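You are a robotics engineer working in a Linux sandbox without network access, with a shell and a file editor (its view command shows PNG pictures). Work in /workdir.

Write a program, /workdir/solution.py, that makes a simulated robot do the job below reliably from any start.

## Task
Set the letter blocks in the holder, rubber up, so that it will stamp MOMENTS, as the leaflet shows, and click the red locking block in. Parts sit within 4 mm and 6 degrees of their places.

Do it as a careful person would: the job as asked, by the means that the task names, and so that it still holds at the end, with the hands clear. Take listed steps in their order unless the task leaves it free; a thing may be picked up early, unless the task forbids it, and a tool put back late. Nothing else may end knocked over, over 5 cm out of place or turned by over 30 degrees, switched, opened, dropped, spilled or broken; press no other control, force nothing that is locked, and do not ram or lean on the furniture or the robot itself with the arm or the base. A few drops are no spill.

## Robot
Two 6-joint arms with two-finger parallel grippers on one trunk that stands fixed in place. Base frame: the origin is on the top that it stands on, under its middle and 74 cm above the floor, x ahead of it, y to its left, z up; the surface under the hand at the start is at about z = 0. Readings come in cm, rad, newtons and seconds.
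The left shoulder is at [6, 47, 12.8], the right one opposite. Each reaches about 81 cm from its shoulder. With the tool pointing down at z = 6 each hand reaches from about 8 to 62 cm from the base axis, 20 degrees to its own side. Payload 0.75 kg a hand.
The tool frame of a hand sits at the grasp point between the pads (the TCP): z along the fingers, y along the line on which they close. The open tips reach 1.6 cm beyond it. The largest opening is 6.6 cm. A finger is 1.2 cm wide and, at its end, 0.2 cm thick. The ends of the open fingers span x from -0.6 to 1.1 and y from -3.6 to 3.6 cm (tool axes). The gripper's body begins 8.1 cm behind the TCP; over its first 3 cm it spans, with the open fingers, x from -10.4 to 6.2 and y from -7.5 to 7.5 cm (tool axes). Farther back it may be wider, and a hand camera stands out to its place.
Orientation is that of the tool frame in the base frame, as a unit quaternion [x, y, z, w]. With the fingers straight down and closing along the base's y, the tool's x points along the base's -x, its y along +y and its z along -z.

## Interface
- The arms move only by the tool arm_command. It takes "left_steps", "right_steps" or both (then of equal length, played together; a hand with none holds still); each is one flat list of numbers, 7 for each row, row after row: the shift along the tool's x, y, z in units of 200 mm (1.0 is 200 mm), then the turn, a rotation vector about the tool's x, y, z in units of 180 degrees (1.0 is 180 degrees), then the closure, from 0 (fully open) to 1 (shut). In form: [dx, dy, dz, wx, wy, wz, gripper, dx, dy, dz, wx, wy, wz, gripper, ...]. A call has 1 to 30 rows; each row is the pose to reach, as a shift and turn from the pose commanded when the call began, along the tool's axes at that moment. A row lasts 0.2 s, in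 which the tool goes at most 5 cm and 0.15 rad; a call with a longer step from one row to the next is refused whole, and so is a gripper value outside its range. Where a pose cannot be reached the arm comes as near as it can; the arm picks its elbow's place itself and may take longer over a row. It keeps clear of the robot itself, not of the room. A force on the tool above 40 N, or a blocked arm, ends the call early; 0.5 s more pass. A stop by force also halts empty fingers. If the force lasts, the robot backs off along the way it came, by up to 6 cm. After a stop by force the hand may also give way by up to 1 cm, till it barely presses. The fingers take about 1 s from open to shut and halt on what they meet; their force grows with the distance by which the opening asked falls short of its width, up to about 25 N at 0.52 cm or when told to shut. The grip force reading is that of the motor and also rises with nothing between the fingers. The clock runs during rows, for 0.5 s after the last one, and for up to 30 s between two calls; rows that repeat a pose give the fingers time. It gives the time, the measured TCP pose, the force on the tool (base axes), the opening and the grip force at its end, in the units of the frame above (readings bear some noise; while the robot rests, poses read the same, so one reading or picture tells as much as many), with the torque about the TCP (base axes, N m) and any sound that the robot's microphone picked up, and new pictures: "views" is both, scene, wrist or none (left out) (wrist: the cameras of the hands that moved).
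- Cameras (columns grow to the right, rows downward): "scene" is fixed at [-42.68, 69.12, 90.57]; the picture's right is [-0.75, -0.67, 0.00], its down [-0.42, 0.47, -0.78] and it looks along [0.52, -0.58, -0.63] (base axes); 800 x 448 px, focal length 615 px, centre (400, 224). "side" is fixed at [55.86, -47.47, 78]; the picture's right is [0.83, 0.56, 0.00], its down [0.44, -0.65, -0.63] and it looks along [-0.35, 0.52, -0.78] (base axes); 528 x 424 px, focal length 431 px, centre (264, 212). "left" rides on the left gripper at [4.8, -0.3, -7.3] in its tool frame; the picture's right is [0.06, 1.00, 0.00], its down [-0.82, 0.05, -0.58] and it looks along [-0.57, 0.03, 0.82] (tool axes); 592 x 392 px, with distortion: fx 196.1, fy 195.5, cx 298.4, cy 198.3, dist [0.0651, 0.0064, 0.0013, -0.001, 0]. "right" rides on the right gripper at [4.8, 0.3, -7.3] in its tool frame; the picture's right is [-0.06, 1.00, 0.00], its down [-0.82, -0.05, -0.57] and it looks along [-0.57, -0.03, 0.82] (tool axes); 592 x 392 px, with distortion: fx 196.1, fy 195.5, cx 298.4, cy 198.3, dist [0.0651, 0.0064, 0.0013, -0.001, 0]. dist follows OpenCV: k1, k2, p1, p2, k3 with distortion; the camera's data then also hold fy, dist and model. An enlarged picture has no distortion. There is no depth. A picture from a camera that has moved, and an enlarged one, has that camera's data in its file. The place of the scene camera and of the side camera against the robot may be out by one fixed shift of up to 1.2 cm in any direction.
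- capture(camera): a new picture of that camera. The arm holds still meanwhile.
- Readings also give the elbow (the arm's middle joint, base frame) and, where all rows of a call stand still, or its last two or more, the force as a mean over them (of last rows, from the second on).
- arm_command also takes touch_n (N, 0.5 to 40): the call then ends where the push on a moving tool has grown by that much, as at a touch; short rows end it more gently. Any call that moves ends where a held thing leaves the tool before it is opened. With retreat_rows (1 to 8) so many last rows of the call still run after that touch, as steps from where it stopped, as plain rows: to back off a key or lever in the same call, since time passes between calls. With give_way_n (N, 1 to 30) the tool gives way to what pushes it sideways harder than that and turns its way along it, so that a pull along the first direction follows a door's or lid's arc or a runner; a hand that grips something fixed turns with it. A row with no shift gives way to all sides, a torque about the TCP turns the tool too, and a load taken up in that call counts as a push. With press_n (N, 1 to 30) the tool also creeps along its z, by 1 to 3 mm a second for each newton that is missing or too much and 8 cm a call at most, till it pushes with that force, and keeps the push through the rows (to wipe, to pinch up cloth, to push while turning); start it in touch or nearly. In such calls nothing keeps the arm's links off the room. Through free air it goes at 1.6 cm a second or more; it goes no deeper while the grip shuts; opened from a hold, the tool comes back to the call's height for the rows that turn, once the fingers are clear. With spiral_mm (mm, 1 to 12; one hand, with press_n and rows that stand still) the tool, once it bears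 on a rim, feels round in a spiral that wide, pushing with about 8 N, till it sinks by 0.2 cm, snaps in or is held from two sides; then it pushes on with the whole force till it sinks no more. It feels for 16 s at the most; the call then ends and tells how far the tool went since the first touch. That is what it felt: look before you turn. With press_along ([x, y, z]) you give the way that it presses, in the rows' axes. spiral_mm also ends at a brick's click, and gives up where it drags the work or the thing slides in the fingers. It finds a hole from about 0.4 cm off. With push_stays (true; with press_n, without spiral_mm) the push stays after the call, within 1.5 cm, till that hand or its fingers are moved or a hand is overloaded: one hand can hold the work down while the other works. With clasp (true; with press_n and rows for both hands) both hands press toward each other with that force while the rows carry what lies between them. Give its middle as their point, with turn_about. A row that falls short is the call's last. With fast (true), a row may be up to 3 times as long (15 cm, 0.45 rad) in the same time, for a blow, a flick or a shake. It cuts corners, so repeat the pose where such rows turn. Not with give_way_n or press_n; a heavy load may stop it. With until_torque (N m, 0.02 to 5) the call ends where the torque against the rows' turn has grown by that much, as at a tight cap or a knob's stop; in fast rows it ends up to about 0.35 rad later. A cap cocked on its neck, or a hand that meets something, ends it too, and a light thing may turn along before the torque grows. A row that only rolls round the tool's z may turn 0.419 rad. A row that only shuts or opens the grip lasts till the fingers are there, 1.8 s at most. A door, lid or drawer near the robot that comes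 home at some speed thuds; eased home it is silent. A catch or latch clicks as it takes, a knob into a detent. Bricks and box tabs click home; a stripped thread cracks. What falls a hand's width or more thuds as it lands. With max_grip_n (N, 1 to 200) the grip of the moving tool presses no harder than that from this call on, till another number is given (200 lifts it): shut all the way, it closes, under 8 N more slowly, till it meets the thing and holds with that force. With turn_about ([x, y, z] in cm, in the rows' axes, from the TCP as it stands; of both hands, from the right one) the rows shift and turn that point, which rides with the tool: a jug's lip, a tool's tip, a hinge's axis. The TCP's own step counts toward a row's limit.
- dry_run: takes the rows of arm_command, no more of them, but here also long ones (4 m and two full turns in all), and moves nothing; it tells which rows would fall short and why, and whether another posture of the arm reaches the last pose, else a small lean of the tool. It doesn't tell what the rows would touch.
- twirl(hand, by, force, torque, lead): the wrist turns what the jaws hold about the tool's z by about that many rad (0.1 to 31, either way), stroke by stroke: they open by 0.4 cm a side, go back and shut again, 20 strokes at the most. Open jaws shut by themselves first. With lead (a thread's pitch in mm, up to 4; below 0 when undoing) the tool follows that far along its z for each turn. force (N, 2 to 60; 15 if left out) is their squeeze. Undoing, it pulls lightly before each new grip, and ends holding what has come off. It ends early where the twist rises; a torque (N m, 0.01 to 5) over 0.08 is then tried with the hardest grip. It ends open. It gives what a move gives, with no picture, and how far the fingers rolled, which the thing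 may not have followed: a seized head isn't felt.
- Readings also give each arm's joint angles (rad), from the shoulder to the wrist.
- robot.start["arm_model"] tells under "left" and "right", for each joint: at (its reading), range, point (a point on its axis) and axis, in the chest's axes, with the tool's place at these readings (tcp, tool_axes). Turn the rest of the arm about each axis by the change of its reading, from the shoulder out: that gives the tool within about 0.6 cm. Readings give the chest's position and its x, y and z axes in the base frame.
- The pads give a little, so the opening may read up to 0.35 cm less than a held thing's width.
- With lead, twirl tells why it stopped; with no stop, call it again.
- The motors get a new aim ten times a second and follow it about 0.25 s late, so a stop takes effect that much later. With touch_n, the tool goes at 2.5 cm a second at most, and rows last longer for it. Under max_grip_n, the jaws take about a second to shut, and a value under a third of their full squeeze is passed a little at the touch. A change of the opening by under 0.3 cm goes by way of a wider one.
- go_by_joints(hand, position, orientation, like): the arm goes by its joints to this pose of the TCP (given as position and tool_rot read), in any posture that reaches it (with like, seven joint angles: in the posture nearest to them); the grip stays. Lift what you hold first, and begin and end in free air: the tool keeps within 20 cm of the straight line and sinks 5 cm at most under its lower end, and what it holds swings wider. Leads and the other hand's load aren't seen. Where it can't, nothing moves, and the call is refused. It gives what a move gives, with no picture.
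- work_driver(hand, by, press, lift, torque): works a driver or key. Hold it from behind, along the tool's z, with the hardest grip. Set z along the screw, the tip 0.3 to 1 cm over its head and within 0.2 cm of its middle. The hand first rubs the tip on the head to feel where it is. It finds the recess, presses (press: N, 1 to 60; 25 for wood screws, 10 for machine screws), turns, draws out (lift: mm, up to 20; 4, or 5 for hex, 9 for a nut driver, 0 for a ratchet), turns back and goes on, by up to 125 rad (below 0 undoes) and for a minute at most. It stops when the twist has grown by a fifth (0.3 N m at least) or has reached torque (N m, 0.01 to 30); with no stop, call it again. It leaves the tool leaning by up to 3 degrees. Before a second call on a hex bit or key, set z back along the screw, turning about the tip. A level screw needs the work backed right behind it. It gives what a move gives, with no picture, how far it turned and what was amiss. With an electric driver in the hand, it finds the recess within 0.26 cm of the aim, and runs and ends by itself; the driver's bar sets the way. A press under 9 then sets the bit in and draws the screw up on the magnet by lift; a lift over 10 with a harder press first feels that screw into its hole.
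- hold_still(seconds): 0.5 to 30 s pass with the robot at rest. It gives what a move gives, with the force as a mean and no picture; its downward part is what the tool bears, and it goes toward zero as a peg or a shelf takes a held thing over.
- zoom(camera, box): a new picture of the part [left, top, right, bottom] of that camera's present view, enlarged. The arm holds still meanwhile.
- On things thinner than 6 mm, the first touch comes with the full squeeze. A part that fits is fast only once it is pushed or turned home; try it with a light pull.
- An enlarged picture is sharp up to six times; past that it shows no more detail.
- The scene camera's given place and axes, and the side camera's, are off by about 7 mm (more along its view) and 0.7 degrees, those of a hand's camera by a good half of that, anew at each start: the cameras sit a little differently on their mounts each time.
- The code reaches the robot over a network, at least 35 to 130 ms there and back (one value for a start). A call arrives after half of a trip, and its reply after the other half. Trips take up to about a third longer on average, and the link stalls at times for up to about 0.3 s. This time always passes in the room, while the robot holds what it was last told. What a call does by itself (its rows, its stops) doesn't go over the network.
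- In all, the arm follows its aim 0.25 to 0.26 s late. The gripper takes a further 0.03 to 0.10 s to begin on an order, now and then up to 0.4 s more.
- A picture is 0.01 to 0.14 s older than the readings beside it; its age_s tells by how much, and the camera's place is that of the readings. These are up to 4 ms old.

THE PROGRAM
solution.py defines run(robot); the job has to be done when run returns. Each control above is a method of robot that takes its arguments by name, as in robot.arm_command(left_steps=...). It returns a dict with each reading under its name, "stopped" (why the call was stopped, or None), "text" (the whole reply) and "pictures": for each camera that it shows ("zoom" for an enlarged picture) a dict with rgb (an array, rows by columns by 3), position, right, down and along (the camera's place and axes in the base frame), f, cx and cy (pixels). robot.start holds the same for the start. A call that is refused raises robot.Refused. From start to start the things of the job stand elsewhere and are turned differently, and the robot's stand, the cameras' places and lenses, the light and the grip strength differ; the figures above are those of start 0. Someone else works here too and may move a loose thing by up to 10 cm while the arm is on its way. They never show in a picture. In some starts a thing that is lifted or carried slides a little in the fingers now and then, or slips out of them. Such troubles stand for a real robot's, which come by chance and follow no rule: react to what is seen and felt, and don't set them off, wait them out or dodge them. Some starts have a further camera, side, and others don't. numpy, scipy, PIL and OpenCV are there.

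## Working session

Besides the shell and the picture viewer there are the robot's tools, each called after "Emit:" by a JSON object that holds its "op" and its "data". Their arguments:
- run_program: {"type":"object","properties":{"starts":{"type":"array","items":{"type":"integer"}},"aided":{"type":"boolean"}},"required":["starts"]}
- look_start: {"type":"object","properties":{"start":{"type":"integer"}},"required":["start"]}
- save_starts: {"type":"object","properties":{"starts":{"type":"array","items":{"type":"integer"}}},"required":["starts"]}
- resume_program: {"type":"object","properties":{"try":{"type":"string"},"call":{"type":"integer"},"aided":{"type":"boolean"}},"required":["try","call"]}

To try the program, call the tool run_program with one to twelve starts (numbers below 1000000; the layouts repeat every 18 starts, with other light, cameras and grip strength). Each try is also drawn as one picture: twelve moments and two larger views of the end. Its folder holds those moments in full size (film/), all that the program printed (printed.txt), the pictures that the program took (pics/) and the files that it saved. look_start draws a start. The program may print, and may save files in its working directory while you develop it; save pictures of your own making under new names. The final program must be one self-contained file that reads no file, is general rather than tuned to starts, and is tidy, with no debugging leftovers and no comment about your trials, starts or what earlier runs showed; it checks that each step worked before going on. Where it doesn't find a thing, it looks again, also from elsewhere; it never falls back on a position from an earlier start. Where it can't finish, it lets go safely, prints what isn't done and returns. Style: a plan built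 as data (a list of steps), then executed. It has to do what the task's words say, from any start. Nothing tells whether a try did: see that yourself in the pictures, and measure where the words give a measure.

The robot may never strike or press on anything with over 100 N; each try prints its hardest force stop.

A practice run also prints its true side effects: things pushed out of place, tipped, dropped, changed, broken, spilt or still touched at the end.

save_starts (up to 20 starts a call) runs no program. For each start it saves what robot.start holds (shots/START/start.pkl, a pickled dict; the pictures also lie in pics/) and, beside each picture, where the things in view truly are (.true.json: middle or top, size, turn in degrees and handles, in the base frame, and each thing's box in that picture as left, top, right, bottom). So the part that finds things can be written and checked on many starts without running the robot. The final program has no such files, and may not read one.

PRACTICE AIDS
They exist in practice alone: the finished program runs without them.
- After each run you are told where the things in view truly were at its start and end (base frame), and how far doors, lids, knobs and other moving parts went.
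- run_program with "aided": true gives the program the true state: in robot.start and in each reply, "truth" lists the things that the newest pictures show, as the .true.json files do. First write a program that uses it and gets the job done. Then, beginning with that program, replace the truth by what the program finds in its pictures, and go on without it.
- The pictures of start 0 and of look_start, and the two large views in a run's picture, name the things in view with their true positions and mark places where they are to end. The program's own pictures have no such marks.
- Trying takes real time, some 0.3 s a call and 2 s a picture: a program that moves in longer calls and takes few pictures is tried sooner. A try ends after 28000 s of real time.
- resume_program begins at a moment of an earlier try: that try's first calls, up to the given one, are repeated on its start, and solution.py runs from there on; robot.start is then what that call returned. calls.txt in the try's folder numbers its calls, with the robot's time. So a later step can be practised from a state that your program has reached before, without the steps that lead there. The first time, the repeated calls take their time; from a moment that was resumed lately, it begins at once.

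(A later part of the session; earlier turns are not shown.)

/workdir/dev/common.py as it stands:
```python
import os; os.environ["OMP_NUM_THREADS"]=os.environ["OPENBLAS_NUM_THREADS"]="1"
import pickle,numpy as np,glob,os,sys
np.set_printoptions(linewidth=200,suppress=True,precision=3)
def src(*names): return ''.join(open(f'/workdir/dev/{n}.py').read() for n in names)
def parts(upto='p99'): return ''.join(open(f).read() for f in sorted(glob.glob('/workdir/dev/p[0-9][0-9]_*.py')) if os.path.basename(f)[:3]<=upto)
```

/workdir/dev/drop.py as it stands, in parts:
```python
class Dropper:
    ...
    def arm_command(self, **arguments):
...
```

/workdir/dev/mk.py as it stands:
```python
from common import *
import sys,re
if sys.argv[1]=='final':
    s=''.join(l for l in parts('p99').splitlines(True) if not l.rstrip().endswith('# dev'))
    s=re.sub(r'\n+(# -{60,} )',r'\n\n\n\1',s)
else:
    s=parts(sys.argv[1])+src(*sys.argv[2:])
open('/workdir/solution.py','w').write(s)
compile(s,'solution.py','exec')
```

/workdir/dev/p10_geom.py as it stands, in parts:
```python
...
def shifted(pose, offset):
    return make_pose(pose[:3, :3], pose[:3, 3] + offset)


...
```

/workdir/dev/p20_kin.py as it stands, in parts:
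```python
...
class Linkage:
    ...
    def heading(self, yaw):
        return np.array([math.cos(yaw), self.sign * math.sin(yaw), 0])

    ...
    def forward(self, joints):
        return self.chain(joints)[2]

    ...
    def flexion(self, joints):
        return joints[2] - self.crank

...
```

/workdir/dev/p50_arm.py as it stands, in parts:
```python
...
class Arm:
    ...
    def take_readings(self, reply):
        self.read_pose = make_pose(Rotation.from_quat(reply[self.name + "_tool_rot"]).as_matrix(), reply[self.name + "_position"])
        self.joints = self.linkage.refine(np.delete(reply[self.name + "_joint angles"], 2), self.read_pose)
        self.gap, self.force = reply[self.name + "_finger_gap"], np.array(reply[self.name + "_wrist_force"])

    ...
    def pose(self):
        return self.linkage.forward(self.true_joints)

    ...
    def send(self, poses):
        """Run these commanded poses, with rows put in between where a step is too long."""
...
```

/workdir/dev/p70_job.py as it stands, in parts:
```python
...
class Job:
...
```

```bash
cd /workdir; cat > solution.py <<'E'
import numpy as np
from scipy.spatial.transform import Rotation
h=np.array([np.cos(0.986),np.sin(0.986),0]); q=[0,1,0,0]; T=np.array([-1,1,-1])
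def show(tag,r):
    print(f"  {tag:12s}",r["time_s"],r["right_position"],np.delete(r["right_joint angles"],2).tolist(),(r["stopped"] or "")[:50], "OOR" if "out of reach" in r["text"] else ""); return r["right_joint angles"][3]
def run(robot):
    s=robot.start; show("start",s); p=np.array(s["right_position"])
    def rows(tag,d,n,**k):
        return show(tag,robot.arm_command(right_steps=[float(v) for i in range(n) for v in (*(T*np.array(d)/20*(i+1)/n),0,0,0,0)],**k))
    def go(tag,pos,o=q,**k):
        try: return show(tag,robot.go_by_joints(hand="right",position=[float(v) for v in pos],orientation=o,**k))
        except robot.Refused as e: print(tag,"refused",str(e)[:200]); return 0
    def flip():
        for k in range(4):
            b=go("near",p-1.0*h+[0,0,1])
            if b<0.1: return True
            rows("out",(4+k)*h,3)
            if rows("slow in",-(7+k)*h+[0,0,1],16)<0.1: return True
        return False
    go("flip",p-5*h)
    tests=[lambda: rows("in 24",-24*h,5),
           lambda: (rows("out 8",8*h,2),rows("in 20",-20*h,5)),
           lambda: rows("in-down 24",-24*h-[0,0,7],6),
           lambda: go("park",[27,-44,22],like=[0.14,-0.5,0,2.07,0,1.56,0.14]),
           lambda: (go("up",p+[0,0,10]-9*h,like=[0.99,0.4,0,0.8,0,1.9,0.98])),
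           lambda: rows("fast",-24*h,2,fast=True)]
    for t in tests:
        print("test"); t()
        if not flip(): print("cannot flip again"); break
E
```

```text
(no output)
```

Emit:
{"op": "run_program", "data": {"starts": [1029], "aided": true}}

```text
start 1029: the program ran to its end; ended at 25 s after 14 calls; force stops 0; side effects: none; picture: runs/047_start1029/film.png
truly, at the start (base frame, cm): pink letter block middle [18.2, -6.3, 2.0], turned -47.0 degrees; yellow letter block middle [10.7, 27.8, 1.4], turned -21.0 degrees; pink letter block middle [28.9, 27.6, 1.7], turned -44.0 degrees; green letter block middle [42.7, -21.0, 2.0], turned 61.0 degrees; blue letter block middle [15.1, 6.2, 1.7], turned -91.0 degrees; orange letter block middle [27.9, 9.9, 2.0], turned -106.0 degrees; white letter block middle [41.7, 11.9, 2.0], turned 167.0 degrees; red locking block middle [41.2, -1.6, 1.9], turned 116.0 degrees; purple letter block middle [36.0, -2.5, 2.0], turned -95.0 degrees; blue project board middle [30.0, -6.0, 0.7], turned -90.0 degrees; letter stamp holder middle [25.5, -6.0, 1.8], turned -90.0 degrees; title stamp leaflet middle [58.2, -5.2, 13.3], turned -89.0 degrees; grey letter block middle [30.0, -26.0, 2.0], turned -78.0 degrees; green twine spool middle [61.5, 49.0, 2.5], turned 90.0 degrees
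truly, at the end (base frame, cm): pink letter block middle [18.2, -6.3, 2.0], turned -47.0 degrees; yellow letter block middle [10.7, 27.8, 1.4], turned -21.0 degrees; pink letter block middle [28.9, 27.6, 1.7], turned -44.0 degrees; green letter block middle [42.7, -21.0, 2.0], turned 61.0 degrees; blue letter block middle [15.1, 6.2, 1.7], turned -91.0 degrees; orange letter block middle [27.9, 9.9, 2.0], turned -106.0 degrees; white letter block middle [41.7, 11.9, 2.0], turned 167.0 degrees; red locking block middle [41.2, -1.6, 1.9], turned 116.0 degrees; purple letter block middle [36.0, -2.5, 2.0], turned -95.0 degrees; blue project board middle [30.0, -6.0, 0.7], turned -90.0 degrees; letter stamp holder middle [25.5, -6.0, 1.8], turned -90.0 degrees; title stamp leaflet middle [58.2, -5.2, 13.3], turned -89.0 degrees; grey letter block middle [30.0, -26.0, 2.0], turned -78.0 degrees; green twine spool middle [61.5, 49.0, 2.5], turned 90.0 degrees
  start        0.0 [35.32, -2.74, 20.61] [0.986, 0.901, 0.194, 0.0, 2.086, 0.981]  
  flip         1.7 [35.03, -3.25, 21.47] [0.986, 0.965, 0.026, -0.002, 2.183, 0.981]  
test
  in 24        3.8 [34.67, -3.82, 22.15] [0.986, 0.953, 0.026, -0.003, 2.211, 0.981] stopped in row 5 (right hand): the arm was blocked 
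  near         5.3 [34.95, -3.21, 21.08] [0.986, 0.969, 0.035, 0.002, 2.185, 0.981]  
test
  out 8        6.2 [35.56, -2.33, 19.45] [0.986, 0.958, 0.12, 0.002, 2.107, 0.986]  OOR
  in 20        8.7 [34.66, -3.8, 21.75] [0.986, 0.956, 0.033, -0.003, 2.211, 0.986] stopped in row 5 (right hand): the arm was blocked 
  near         10.1 [34.99, -3.29, 21.07] [0.986, 0.969, 0.035, -0.002, 2.185, 0.986]  
test
  in-down 24   12.4 [35.03, -3.31, 21.08] [0.986, 0.969, 0.033, -0.005, 2.185, 0.986] stopped in row 6 (right hand): the arm was blocked 
  near         13.9 [35.12, -3.11, 21.33] [0.986, 0.963, 0.035, -0.002, 2.173, 0.986]  
test
  park         16.3 [44.97, -14.13, 25.84] [0.702, 0.883, 0.019, -0.005, 2.217, 0.703]  
  near         18.8 [34.78, -3.77, 21.15] [0.984, 0.967, 0.035, 0.0, 2.211, 0.979]  
test
  up           20.0 [34.37, -4.35, 24.86] [0.984, 0.897, 0.033, 0.0, 2.211, 0.984]  
  near         21.1 [34.75, -3.77, 21.33] [0.984, 0.967, 0.03, 0.002, 2.213, 0.984]  
test
  fast         23.1 [34.66, -3.98, 22.55] [0.984, 0.942, 0.03, -0.003, 2.213, 0.984] stopped in row 2 (right hand): the arm was blocked 
  near         24.5 [35.07, -3.35, 21.06] [0.984, 0.967, 0.038, -0.002, 2.183, 0.984]
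```

```bash
cd /workdir/dev; cat > xl2.py <<'E'


def note(*a, **k):
    pass


def run(robot):
    np.set_printoptions(linewidth=200, suppress=True, precision=3)
    job = Job(robot)
    arm = job.arms[1]
    L = arm.linkage
    home = arm.pose

    def go(tag, pose, **k):
        try:
            r = robot.go_by_joints(hand="right", position=pose[:3, 3].tolist(), orientation=Rotation.from_matrix(pose[:3, :3]).as_quat().tolist(), **k)
            arm.take_readings(r)
            arm.command = pose
            print(f"{tag:10s}", r["time_s"], r["right_position"], arm.joints, r["stopped"])
        except robot.Refused as e:
            print(tag, "refused", str(e)[:200])

    def fold(m, share):
        j = arm.joints + (m - L.flexion(arm.joints)) * np.array([0, -share, 1, 0, 0, 0])
        j[4] = 2.1
        go(f"fold {m}", L.forward(j), like=np.insert(j, 2, 0).tolist())

    h = L.heading(arm.joints[0])
    go("flip", shifted(home, -5 * h))
    for k in range(6):
        fold(1.0, 0.5)
        if L.flexion(arm.joints) < 0.17:
            fold(1.4, 0.5)
            if L.flexion(arm.joints) < 0.17:
                return
        go("back", shifted(home, -2 * h))
        try:
            arm.send([shifted(home, (1 + k) * h)])
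        except Setback as e:
            pass
        print("straight", arm.joints)
        if k % 2:
            go("flip", shifted(home, -5 * h))
E
python mk.py p99 xl2
```

```text
(no output)
```

Emit:
{"op": "run_program", "data": {"starts": [1029], "aided": true}}

```text
start 1029: the program ran to its end; ended at 4 s after 3 calls; force stops 0; side effects: none; picture: runs/048_start1029/film.png
truly, at the start (base frame, cm): pink letter block middle [18.2, -6.3, 2.0], turned -47.0 degrees; yellow letter block middle [10.7, 27.8, 1.4], turned -21.0 degrees; pink letter block middle [28.9, 27.6, 1.7], turned -44.0 degrees; green letter block middle [42.7, -21.0, 2.0], turned 61.0 degrees; blue letter block middle [15.1, 6.2, 1.7], turned -91.0 degrees; orange letter block middle [27.9, 9.9, 2.0], turned -106.0 degrees; white letter block middle [41.7, 11.9, 2.0], turned 167.0 degrees; red locking block middle [41.2, -1.6, 1.9], turned 116.0 degrees; purple letter block middle [36.0, -2.5, 2.0], turned -95.0 degrees; blue project board middle [30.0, -6.0, 0.7], turned -90.0 degrees; letter stamp holder middle [25.5, -6.0, 1.8], turned -90.0 degrees; title stamp leaflet middle [58.2, -5.2, 13.3], turned -89.0 degrees; grey letter block middle [30.0, -26.0, 2.0], turned -78.0 degrees; green twine spool middle [61.5, 49.0, 2.5], turned 90.0 degrees
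truly, at the end (base frame, cm): pink letter block middle [18.2, -6.3, 2.0], turned -47.0 degrees; yellow letter block middle [10.7, 27.8, 1.4], turned -21.0 degrees; pink letter block middle [28.9, 27.6, 1.7], turned -44.0 degrees; green letter block middle [42.7, -21.0, 2.0], turned 61.0 degrees; blue letter block middle [15.1, 6.2, 1.7], turned -91.0 degrees; orange letter block middle [27.9, 9.9, 2.0], turned -106.0 degrees; white letter block middle [41.7, 11.9, 2.0], turned 167.0 degrees; red locking block middle [41.2, -1.6, 1.9], turned 116.0 degrees; purple letter block middle [36.0, -2.5, 2.0], turned -95.0 degrees; blue project board middle [30.0, -6.0, 0.7], turned -90.0 degrees; letter stamp holder middle [25.5, -6.0, 1.8], turned -90.0 degrees; title stamp leaflet middle [58.2, -5.2, 13.3], turned -89.0 degrees; grey letter block middle [30.0, -26.0, 2.0], turned -78.0 degrees; green twine spool middle [61.5, 49.0, 2.5], turned 90.0 degrees
flip       1.7 [34.87, -3.41, 21.49] [0.986 0.969 0.019 0.002 2.197 0.981] None
fold 1.0   2.9 [34.79, -3.54, 20.68] [0.986 0.983 0.021 0.    2.211 0.981] None
fold 1.4   4.1 [34.79, -3.55, 20.65] [0.986 0.984 0.021 0.    2.211 0.981] None
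```

```bash
cd /workdir/dev; python - <<'E'
s=open('xl2.py').read()
s=s[:s.index('    h = L.heading')]+'''    def stretch():
        j = arm.joints - L.flexion(arm.joints) * np.array([0, -0.5, 1, 0, 0, 0])
        j[4] = 2.17
        go("stretch", L.forward(j), like=np.insert(j, 2, 0).tolist())

    h = L.heading(arm.joints[0])
    for k in range(7):
        for _ in range(3):
            if L.flexion(arm.joints) < -0.08:
                stretch()
            fold(1.0, 0.5)
            if L.flexion(arm.joints) > 0.17:
                break
        else:
            return
        go("back", shifted(home, -2 * h))
        try:
            arm.send([shifted(home, (1 + k) * h)])
        except Setback as e:
            pass
        print("straight", arm.joints)
        if k % 2:
            go("flip", shifted(home, -3 * h - 2 * Z))
'''
s=s.replace('j[4] = 2.1\n','j[4] = 2.17\n')
open('xl2.py','w').write(s)
E
python mk.py p99 xl2
```

```text
(no output)
```

Emit:
{"op": "run_program", "data": {"starts": [1029], "aided": true}}

```text
start 1029: the program ran to its end; ended at 33 s after 24 calls; force stops 0; side effects: none; picture: runs/049_start1029/film.png
truly, at the start (base frame, cm): pink letter block middle [18.2, -6.3, 2.0], turned -47.0 degrees; yellow letter block middle [10.7, 27.8, 1.4], turned -21.0 degrees; pink letter block middle [28.9, 27.6, 1.7], turned -44.0 degrees; green letter block middle [42.7, -21.0, 2.0], turned 61.0 degrees; blue letter block middle [15.1, 6.2, 1.7], turned -91.0 degrees; orange letter block middle [27.9, 9.9, 2.0], turned -106.0 degrees; white letter block middle [41.7, 11.9, 2.0], turned 167.0 degrees; red locking block middle [41.2, -1.6, 1.9], turned 116.0 degrees; purple letter block middle [36.0, -2.5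, 2.0], turned -95.0 degrees; blue project board middle [30.0, -6.0, 0.7], turned -90.0 degrees; letter stamp holder middle [25.5, -6.0, 1.8], turned -90.0 degrees; title stamp leaflet middle [58.2, -5.2, 13.3], turned -89.0 degrees; grey letter block middle [30.0, -26.0, 2.0], turned -78.0 degrees; green twine spool middle [61.5, 49.0, 2.5], turned 90.0 degrees
truly, at the end (base frame, cm): pink letter block middle [18.2, -6.3, 2.0], turned -47.0 degrees; yellow letter block middle [10.7, 27.8, 1.4], turned -21.0 degrees; pink letter block middle [28.9, 27.6, 1.7], turned -44.0 degrees; green letter block middle [42.7, -21.0, 2.0], turned 61.0 degrees; blue letter block middle [15.1, 6.2, 1.7], turned -91.0 degrees; orange letter block middle [27.9, 9.9, 2.0], turned -106.0 degrees; white letter block middle [41.7, 11.9, 2.0], turned 167.0 degrees; red locking block middle [41.2, -1.6, 1.9], turned 116.0 degrees; purple letter block middle [36.0, -2.5, 2.0], turned -95.0 degrees; blue project board middle [30.0, -6.0, 0.7], turned -90.0 degrees; letter stamp holder middle [25.5, -6.0, 1.8], turned -90.0 degrees; title stamp leaflet middle [58.2, -5.2, 13.3], turned -89.0 degrees; grey letter block middle [30.0, -26.0, 2.0], turned -78.0 degrees; green twine spool middle [61.5, 49.0, 2.5], turned 90.0 degrees
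fold 1.0   1.9 [25.73, -17.11, 20.03] [0.987 0.432 1.194 0.003 2.167 0.985] None
back       3.3 [34.11, -4.61, 19.79] [ 0.987  0.655  0.69  -0.002  1.866  0.98 ] None
straight [ 0.986  0.89   0.246 -0.002  2.066  0.977]
fold 1.0   6.2 [25.85, -16.99, 19.44] [0.987 0.446 1.195 0.001 2.162 0.981] None
back       7.6 [34.15, -4.59, 19.75] [ 0.987  0.655  0.69  -0.004  1.864  0.978] None
straight [ 0.986  0.873  0.286 -0.002  2.046  0.976]
flip       10.2 [33.78, -5.1, 16.74] [ 0.986  0.602  0.885 -0.001  1.731  0.978] None
fold 1.0   11.5 [25.97, -16.8, 18.3] [0.987 0.479 1.193 0.001 2.163 0.976] None
back       12.9 [34.07, -4.63, 19.8] [0.986 0.651 0.695 0.001 1.863 0.98 ] None
straight [0.986 0.908 0.225 0.    2.079 0.979]
fold 1.0   15.9 [25.84, -16.92, 19.18] [0.986 0.455 1.193 0.004 2.165 0.981] None
back       17.3 [34.12, -4.65, 19.81] [ 0.986  0.653  0.692 -0.002  1.865  0.977] None
straight [ 0.986  0.901  0.234 -0.002  2.073  0.976]
flip       19.8 [33.8, -5.12, 16.67] [ 0.986  0.608  0.878 -0.002  1.738  0.978] None
fold 1.0   21.1 [25.98, -16.81, 18.16] [0.986 0.482 1.194 0.001 2.163 0.978] None
back       22.5 [34.08, -4.64, 19.78] [ 0.987  0.652  0.695 -0.002  1.863  0.98 ] None
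straight [ 0.986  0.88   0.272 -0.002  2.054  0.979]
fold 1.0   25.3 [25.81, -17.03, 19.36] [0.987 0.447 1.198 0.001 2.163 0.983] None
back       26.7 [34.03, -4.67, 19.75] [0.986 0.647 0.705 0.001 1.858 0.98 ] None
straight [0.986 0.894 0.236 0.002 2.07  0.977]
flip       29.3 [33.71, -5.11, 16.72] [0.986 0.604 0.884 0.002 1.735 0.98 ] None
fold 1.0   30.6 [25.91, -16.75, 18.27] [0.987 0.479 1.193 0.006 2.161 0.982] None
back       32.0 [34.13, -4.63, 19.76] [ 0.986  0.646  0.705 -0.003  1.853  0.98 ] None
straight [ 0.986  0.862  0.305 -0.002  2.037  0.977]
```

```bash
cd /workdir/dev; wc -l p*.py; cat p20_kin.py; cat p50_arm.py
```

```text
   13 p00_head.py
   81 p10_geom.py
   84 p20_kin.py
   58 p25_colour.py
  163 p30_picture.py
   37 p35_hand.py
   53 p40_holder.py
   73 p45_block.py
  137 p47_sight.py
   70 p48_ident.py
  220 p50_arm.py
  100 p55_calibration.py
  104 p60_scene.py
  230 p65_plan.py
  411 p70_job.py
    5 pics.py
 1839 total

# ---------------------------------------------------------------- arm geometry

ELBOW_ROOM = 7.5  # how far an elbow may swing out past its shoulder, as the table stands by a wall
STRAIGHT = 0.17  # the flexion under which an elbow counts as straight


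class Linkage:
    """Kinematics of one arm: yaw, shoulder, elbow and a roll-pitch-roll wrist."""

    def __init__(self, model, chest):
        used = [0, 1, 3, 4, 5, 6]
        points = np.array(model["point"])
        self.limits = np.array(model["range"])[used]
        self.sign = np.sign(model["axis"][0][2])
        self.shoulder = points[1] + chest
        upper = points[3] - points[1]
        self.upper = length(upper)
        self.crank = math.acos(upper[2] / self.upper) * np.sign(upper[:2] @ self.heading(model["at"][0])[:2]) - model["at"][1]
        self.fore = length(points[5] - points[3])
        self.hand = length(np.array(model["tcp"]) - points[5])

    def heading(self, yaw):
        return np.array([math.cos(yaw), self.sign * math.sin(yaw), 0])

    def chain(self, joints):
        """Elbow, wrist and tool pose at these joint angles."""
        yaw, lift, bend, roll, pitch, spin = joints
        ahead = self.heading(yaw)
        elbow = self.shoulder + self.upper * (math.sin(lift + self.crank) * ahead + math.cos(lift + self.crank) * Z)
        forearm = turn(self.sign * yaw * Z) @ turn((lift + bend) * Y)
        wrist = elbow + self.fore * forearm[:, 2]
        tool = forearm @ turn(self.sign * roll * Z) @ turn(pitch * Y) @ turn(self.sign * spin * Z)
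        return elbow, wrist, make_pose(tool, wrist + self.hand * tool[:, 2])

    def forward(self, joints):
        return self.chain(joints)[2]

    def jacobian(self, joints):
        pose = self.forward(joints)
        return np.column_stack([difference(self.forward(joints + 1e-4 * step), pose) for step in np.eye(6)]) / 1e-4

    def refine(self, joints, pose):
        """The joint angles near these that give the pose; with a straight elbow the pose tells too little of them."""
        if self.flexion(joints) < STRAIGHT:
            return joints
        slope = self.jacobian(joints)
        for _ in range(3):
            joints = joints + np.linalg.lstsq(slope, difference(pose, self.forward(joints)), rcond=1e-5)[0]
        return joints

    def flexion(self, joints):
        return joints[2] - self.crank

    def bent(self, joints):
        """These joint angles or, if the elbow is straight, ones that draw the tool well back at about its height."""
        flexion = self.flexion(joints)
        return joints if flexion > STRAIGHT else joints + (1.35 - flexion) * np.array([0, -0.6, 1, 0, -0.4, 0])

    def torques(self, joints, force):
        return self.jacobian(joints)[:3].T @ force

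    def solve(self, pose, spare=0.0):
        """Elbow-up joint angles for a tool pose, or None; spare (0 to 1) asks for room around the pose."""
        reach = pose[:3, 3] - self.hand * pose[:3, 2] - self.shoulder
        span = length(reach)
        if not 15 < span < self.upper + self.fore - 0.4 - 1.2 * spare:
            return None
        yaw = self.sign * math.atan2(reach[1], reach[0])
        rise = math.acos((self.upper ** 2 + span ** 2 - self.fore ** 2) / (2 * self.upper * span))
        inner = math.acos((self.upper ** 2 + self.fore ** 2 - span ** 2) / (2 * self.upper * self.fore))
        lift = math.acos(reach[2] / span) - rise - self.crank
        bend = math.pi - inner + self.crank
        if -self.upper * math.sin(lift + self.crank) * math.sin(yaw) > ELBOW_ROOM - 1.5 * spare:
            return None
        wrist = (turn(self.sign * yaw * Z) @ turn((lift + bend) * Y)).T @ pose[:3, :3]
        pitch = math.acos(np.clip(wrist[2, 2], -1, 1))
        roll = self.sign * math.atan2(wrist[1, 2], wrist[0, 2])
        spin = self.sign * math.atan2(wrist[2, 1], -wrist[2, 0])
        joints = np.array([yaw, lift, bend, roll, pitch, spin])
        margin = 0.02 + 0.13 * spare
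        inside = np.all(joints > self.limits[:, 0] + margin) and np.all(joints < self.limits[:, 1] - margin)
        return joints if inside and pitch > 0.25 + 0.15 * spare and abs(roll) < 1.9 else None


# ---------------------------------------------------------------- moving an arm

STIFFNESS = np.array([20000, 39000, 33000, 8000, 7000, 5000])  # N cm / rad


class Setback(Exception):
    """A step did not work out; it may be tried again."""


class NoWay(Setback):
    """A move could not be planned; nothing has moved."""


class Slack:
    """Learns how far each soft joint rests from its command: a sag, less a friction band against its motion."""

    def __init__(self):
        self.state = np.column_stack([np.zeros(6), [0.003, 0.011, 0.008, 0.002, 0.004, 0.003]])
        self.state[1, 0] = 0.01
        self.doubt = np.array([np.diag([sag, band]) ** 2 for sag, band in
                               zip((0.003, 0.012, 0.006, 0.003, 0.003, 0.003), 0.3 * self.state[:, 1])])

    def command(self, joints, way):
        return joints - self.state[:, 0] + way * self.state[:, 1]

    def learn(self, lag, way, travel):
        self.doubt[:, 0, 0] += (0.0004 + 0.006 * min(travel, 0.5)) ** 2
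        self.doubt[:, 1, 1] += 0.0002 ** 2
        for joint in np.flatnonzero(way):
            slope = np.array([1, -way[joint]])
            spread = self.doubt[joint] @ slope
            gain = spread / (slope @ spread + 0.0015 ** 2)
            self.state[joint] += gain * (lag[joint] - slope @ self.state[joint])
            self.doubt[joint] -= np.outer(gain, spread)
        self.state[:, 1] = np.clip(self.state[:, 1], 0, 0.02)


class Arm:
    """One arm with its hand and camera. Its poses are true ones: the readings corrected by the calibration."""

    def __init__(self, robot, name, sounds):
        self.robot, self.name, self.side, self.sounds = robot, name, 1 if name == "left" else -1, sounds
        self.linkage = Linkage(robot.start["arm_model"][name], np.array(robot.start["chest position"]))
        self.errors = np.zeros(12)
        self.slack, self.balance, self.closure = Slack(), np.ones(3), 0.0
        self.take_readings(robot.start)
        self.lens = Picture(robot.start["pictures"][name])
        self.given_mount = invert(self.read_pose) @ self.lens.given
        self.command, self.synced, self.stops = self.read_pose, False, []

    def call(self, control, **arguments):
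        try:
            reply = getattr(self.robot, control)(**arguments)
        except self.robot.Refused as refusal:
            raise Setback(f"{control} was refused: {refusal}") from refusal
        self.sounds.append(str(reply.get("heard", "")))
        return reply

    def take_readings(self, reply):
        self.read_pose = make_pose(Rotation.from_quat(reply[self.name + "_tool_rot"]).as_matrix(), reply[self.name + "_position"])
        self.joints = self.linkage.refine(np.delete(reply[self.name + "_joint angles"], 2), self.read_pose)
        self.gap, self.force = reply[self.name + "_finger_gap"], np.array(reply[self.name + "_wrist_force"])

    @property
    def true_joints(self):
        return self.joints + self.errors[:6]

    @property
    def pose(self):
        return self.linkage.forward(self.true_joints)

    @property
    def mount(self):
        return nudged(self.given_mount, self.errors[6:])

    def camera(self, joints, errors):
        return self.linkage.forward(joints + errors[:6]) @ nudged(self.given_mount, errors[6:])

    def line(self, start, pose, step):
        """True joint angles along a straight line from the joint angles start to a pose, or None."""
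        end = self.linkage.solve(pose)
        if end is None:
            return None
        first = self.linkage.forward(start)
        turned = max(np.abs(end - start)[3:].max(), length(difference(pose, first)[3:]))
        count = math.ceil(max(length(pose[:3, 3] - first[:3, 3]) / step, turned / min(0.11, 0.06 * step), 1e-6))
        path = []
        for share in np.arange(1, count + 1) / count:
            rotation = self.linkage.forward(start + share * (end - start))[:3, :3]
            path.append(self.linkage.solve(make_pose(rotation, first[:3, 3] + share * (pose[:3, 3] - first[:3, 3]))))
            if path[-1] is None:
                return None
        return path

    def rows(self, commands):
        rows = []
        for pose in commands:
            step = invert(self.command) @ pose
            rows += [*step[:3, 3] / 20, *turn_vector(step[:3, :3]) / math.pi, self.closure]
        return {self.name + "_steps": [float(value) for value in rows]}

    def send(self, poses):
        """Run these commanded poses, with rows put in between where a step is too long."""
        commands, last = [], self.command
        for pose in poses:
            step = difference(pose, last)
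            count = math.ceil(max(length(step[:3]) / 4.8, length(step[3:]) / 0.145, 1e-6))
            commands += [nudged(last, step * (index + 1) / count) for index in range(count)]
            last = pose
        for first in range(0, len(commands), 30):
            reply = self.call("arm_command", **self.rows(commands[first:first + 30]))
            self.take_readings(reply)
            self.command = commands[first:first + 30][-1]
            if reply["stopped"] or "out of reach" in reply["text"]:
                self.command, self.synced = self.read_pose, False
                if "left the tool" not in reply["text"]:
                    self.stops.append(self.true_joints)
                raise Setback(f"the {self.name} arm was stopped: {reply['stopped'] or 'out of reach'}")

    def was_stopped_near(self, path):
        """Whether the arm has been stopped before in about one of these postures."""
        return any(np.abs(np.array(path) - stop).max(axis=1).min() < 0.2 for stop in self.stops)

    def sync(self):
        """Make the commanded pose known by commanding about the present joint angles; only in free air."""
        joints = self.slack.command(self.linkage.bent(self.joints), 0)
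        pose = self.linkage.forward(joints)
        self.synced = True
        self.take_readings(self.call("go_by_joints", hand=self.name, position=pose[:3, 3].tolist(),
                                     orientation=Rotation.from_matrix(pose[:3, :3]).as_quat().tolist(),
                                     like=np.insert(joints, 2, 0).tolist()))
        self.command = pose
        if self.linkage.flexion(self.joints) < STRAIGHT:
            self.synced = False
            raise Setback(f"the {self.name} elbow does not bend")

    def follow(self, path, touching=False, push=(0, 0, 0)):
        """Go along true joint angles, making up for sag and friction; push is a force to end with."""
        path = np.array(path) - self.errors[:6]
        start, anchor, way, commands = self.joints, self.joints, np.zeros(6), []
        extra = self.linkage.torques(path[-1], push) / STIFFNESS
        for index, joints in enumerate(path):
            moved = np.abs(joints - anchor) > 0.0006
            way, anchor = np.where(moved, np.sign(joints - anchor), way), np.where(moved, joints, anchor)
            commands.append(self.slack.command(joints, way) + extra * (index + 1) / len(path))
        eased = self.slack.command(path[-1], 0) + extra
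        self.send([self.linkage.forward(joints) for joints in commands + commands[-1:] * 3 + [eased]])
        if not touching and self.synced:
            self.slack.learn(self.joints - commands[-1], way, np.abs(path[-1] - start)[:3].max())

    def path(self, poses, step):
        path = [self.true_joints]
        for pose in poses:
            leg = self.line(path[-1], pose, step)
            if leg is None:
                return None
            path += leg
        return path[1:]

    def move(self, *poses, step=3.5, **how):
        path = self.path(poses, step)
        if path is None:
            raise NoWay(f"the {self.name} arm can't reach a pose")
        self.follow(path, **how)

    def settle(self, pose, within):
        """Close in on a nearby pose through free air."""
        slack = copy.deepcopy(self.slack)
        for leeway in (1.5, 0.7, 0.6, 0.6, 0.6):
            error = difference(pose, self.pose)
            if length(error[:2]) < within and abs(error[2]) < 2 * within and length(error[3:]) < within / 8:
                return
            self.move(pose, step=1.0)
            shortfall = min((pose - self.pose)[:3, 3] @ unit(error[:3]), length(error[:3]))
            note("settle", leeway, round(length((pose - self.pose)[:3, 3]), 2), round(length(error[:3]), 1), round(shortfall, 2))  # dev
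            if shortfall > leeway:
                self.slack = slack
                raise Setback(f"something is in the way of the {self.name} hand")

    def grip(self, gap):
        if self.closure != 1 - gap / OPEN_GAP:
            self.closure = 1 - gap / OPEN_GAP
            self.send([self.command] * (3 + round(abs(gap - self.gap))))

    @property
    def holding(self):
        return bool(self.closure == 1 and self.gap > 1.4)

    def look(self, place=None, field=None):
        """A picture from the hand's camera; given a place, an enlarged one that shows field cm either side of it."""
        if place is None:
            data = self.call("capture", camera=self.name)["pictures"][self.name]
        else:
            lens = self.lens
            lens.pose = self.pose @ self.mount
            size = np.array([lens.width, lens.height])
            half = size / lens.height * np.clip(field * lens.scale(place), lens.height / 12, lens.height / 2)
            middle = np.clip(lens.project(place), half, size - half)
            box = [int(round(value)) for value in (*(middle - half), *(middle + half))]
            data = self.call("zoom", camera=self.name, box=box)["pictures"]["zoom"]
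        picture = Picture(data, self.balance)
        picture.arm, picture.gap = self, self.gap
        picture.joints = self.linkage.refine(self.joints, picture.given @ invert(self.given_mount))
        self.joints = picture.joints
        self.locate(picture)
        return picture

    def whiten(self, pictures):
        """Set the camera's colour balance by these pictures of the table, and correct them."""
        gains = np.float32(white_balance([picture.rgb for picture in pictures]))
        self.balance = self.balance * gains
        for picture in pictures:
            picture.rgb *= gains

    def locate(self, picture):
        """Give a picture its camera's pose by the present calibration."""
        picture.pose = self.camera(picture.joints, self.errors)
        picture.tool = picture.pose @ invert(self.mount)
        picture.fingers = finger_screen(picture, picture.tool, picture.gap)
```

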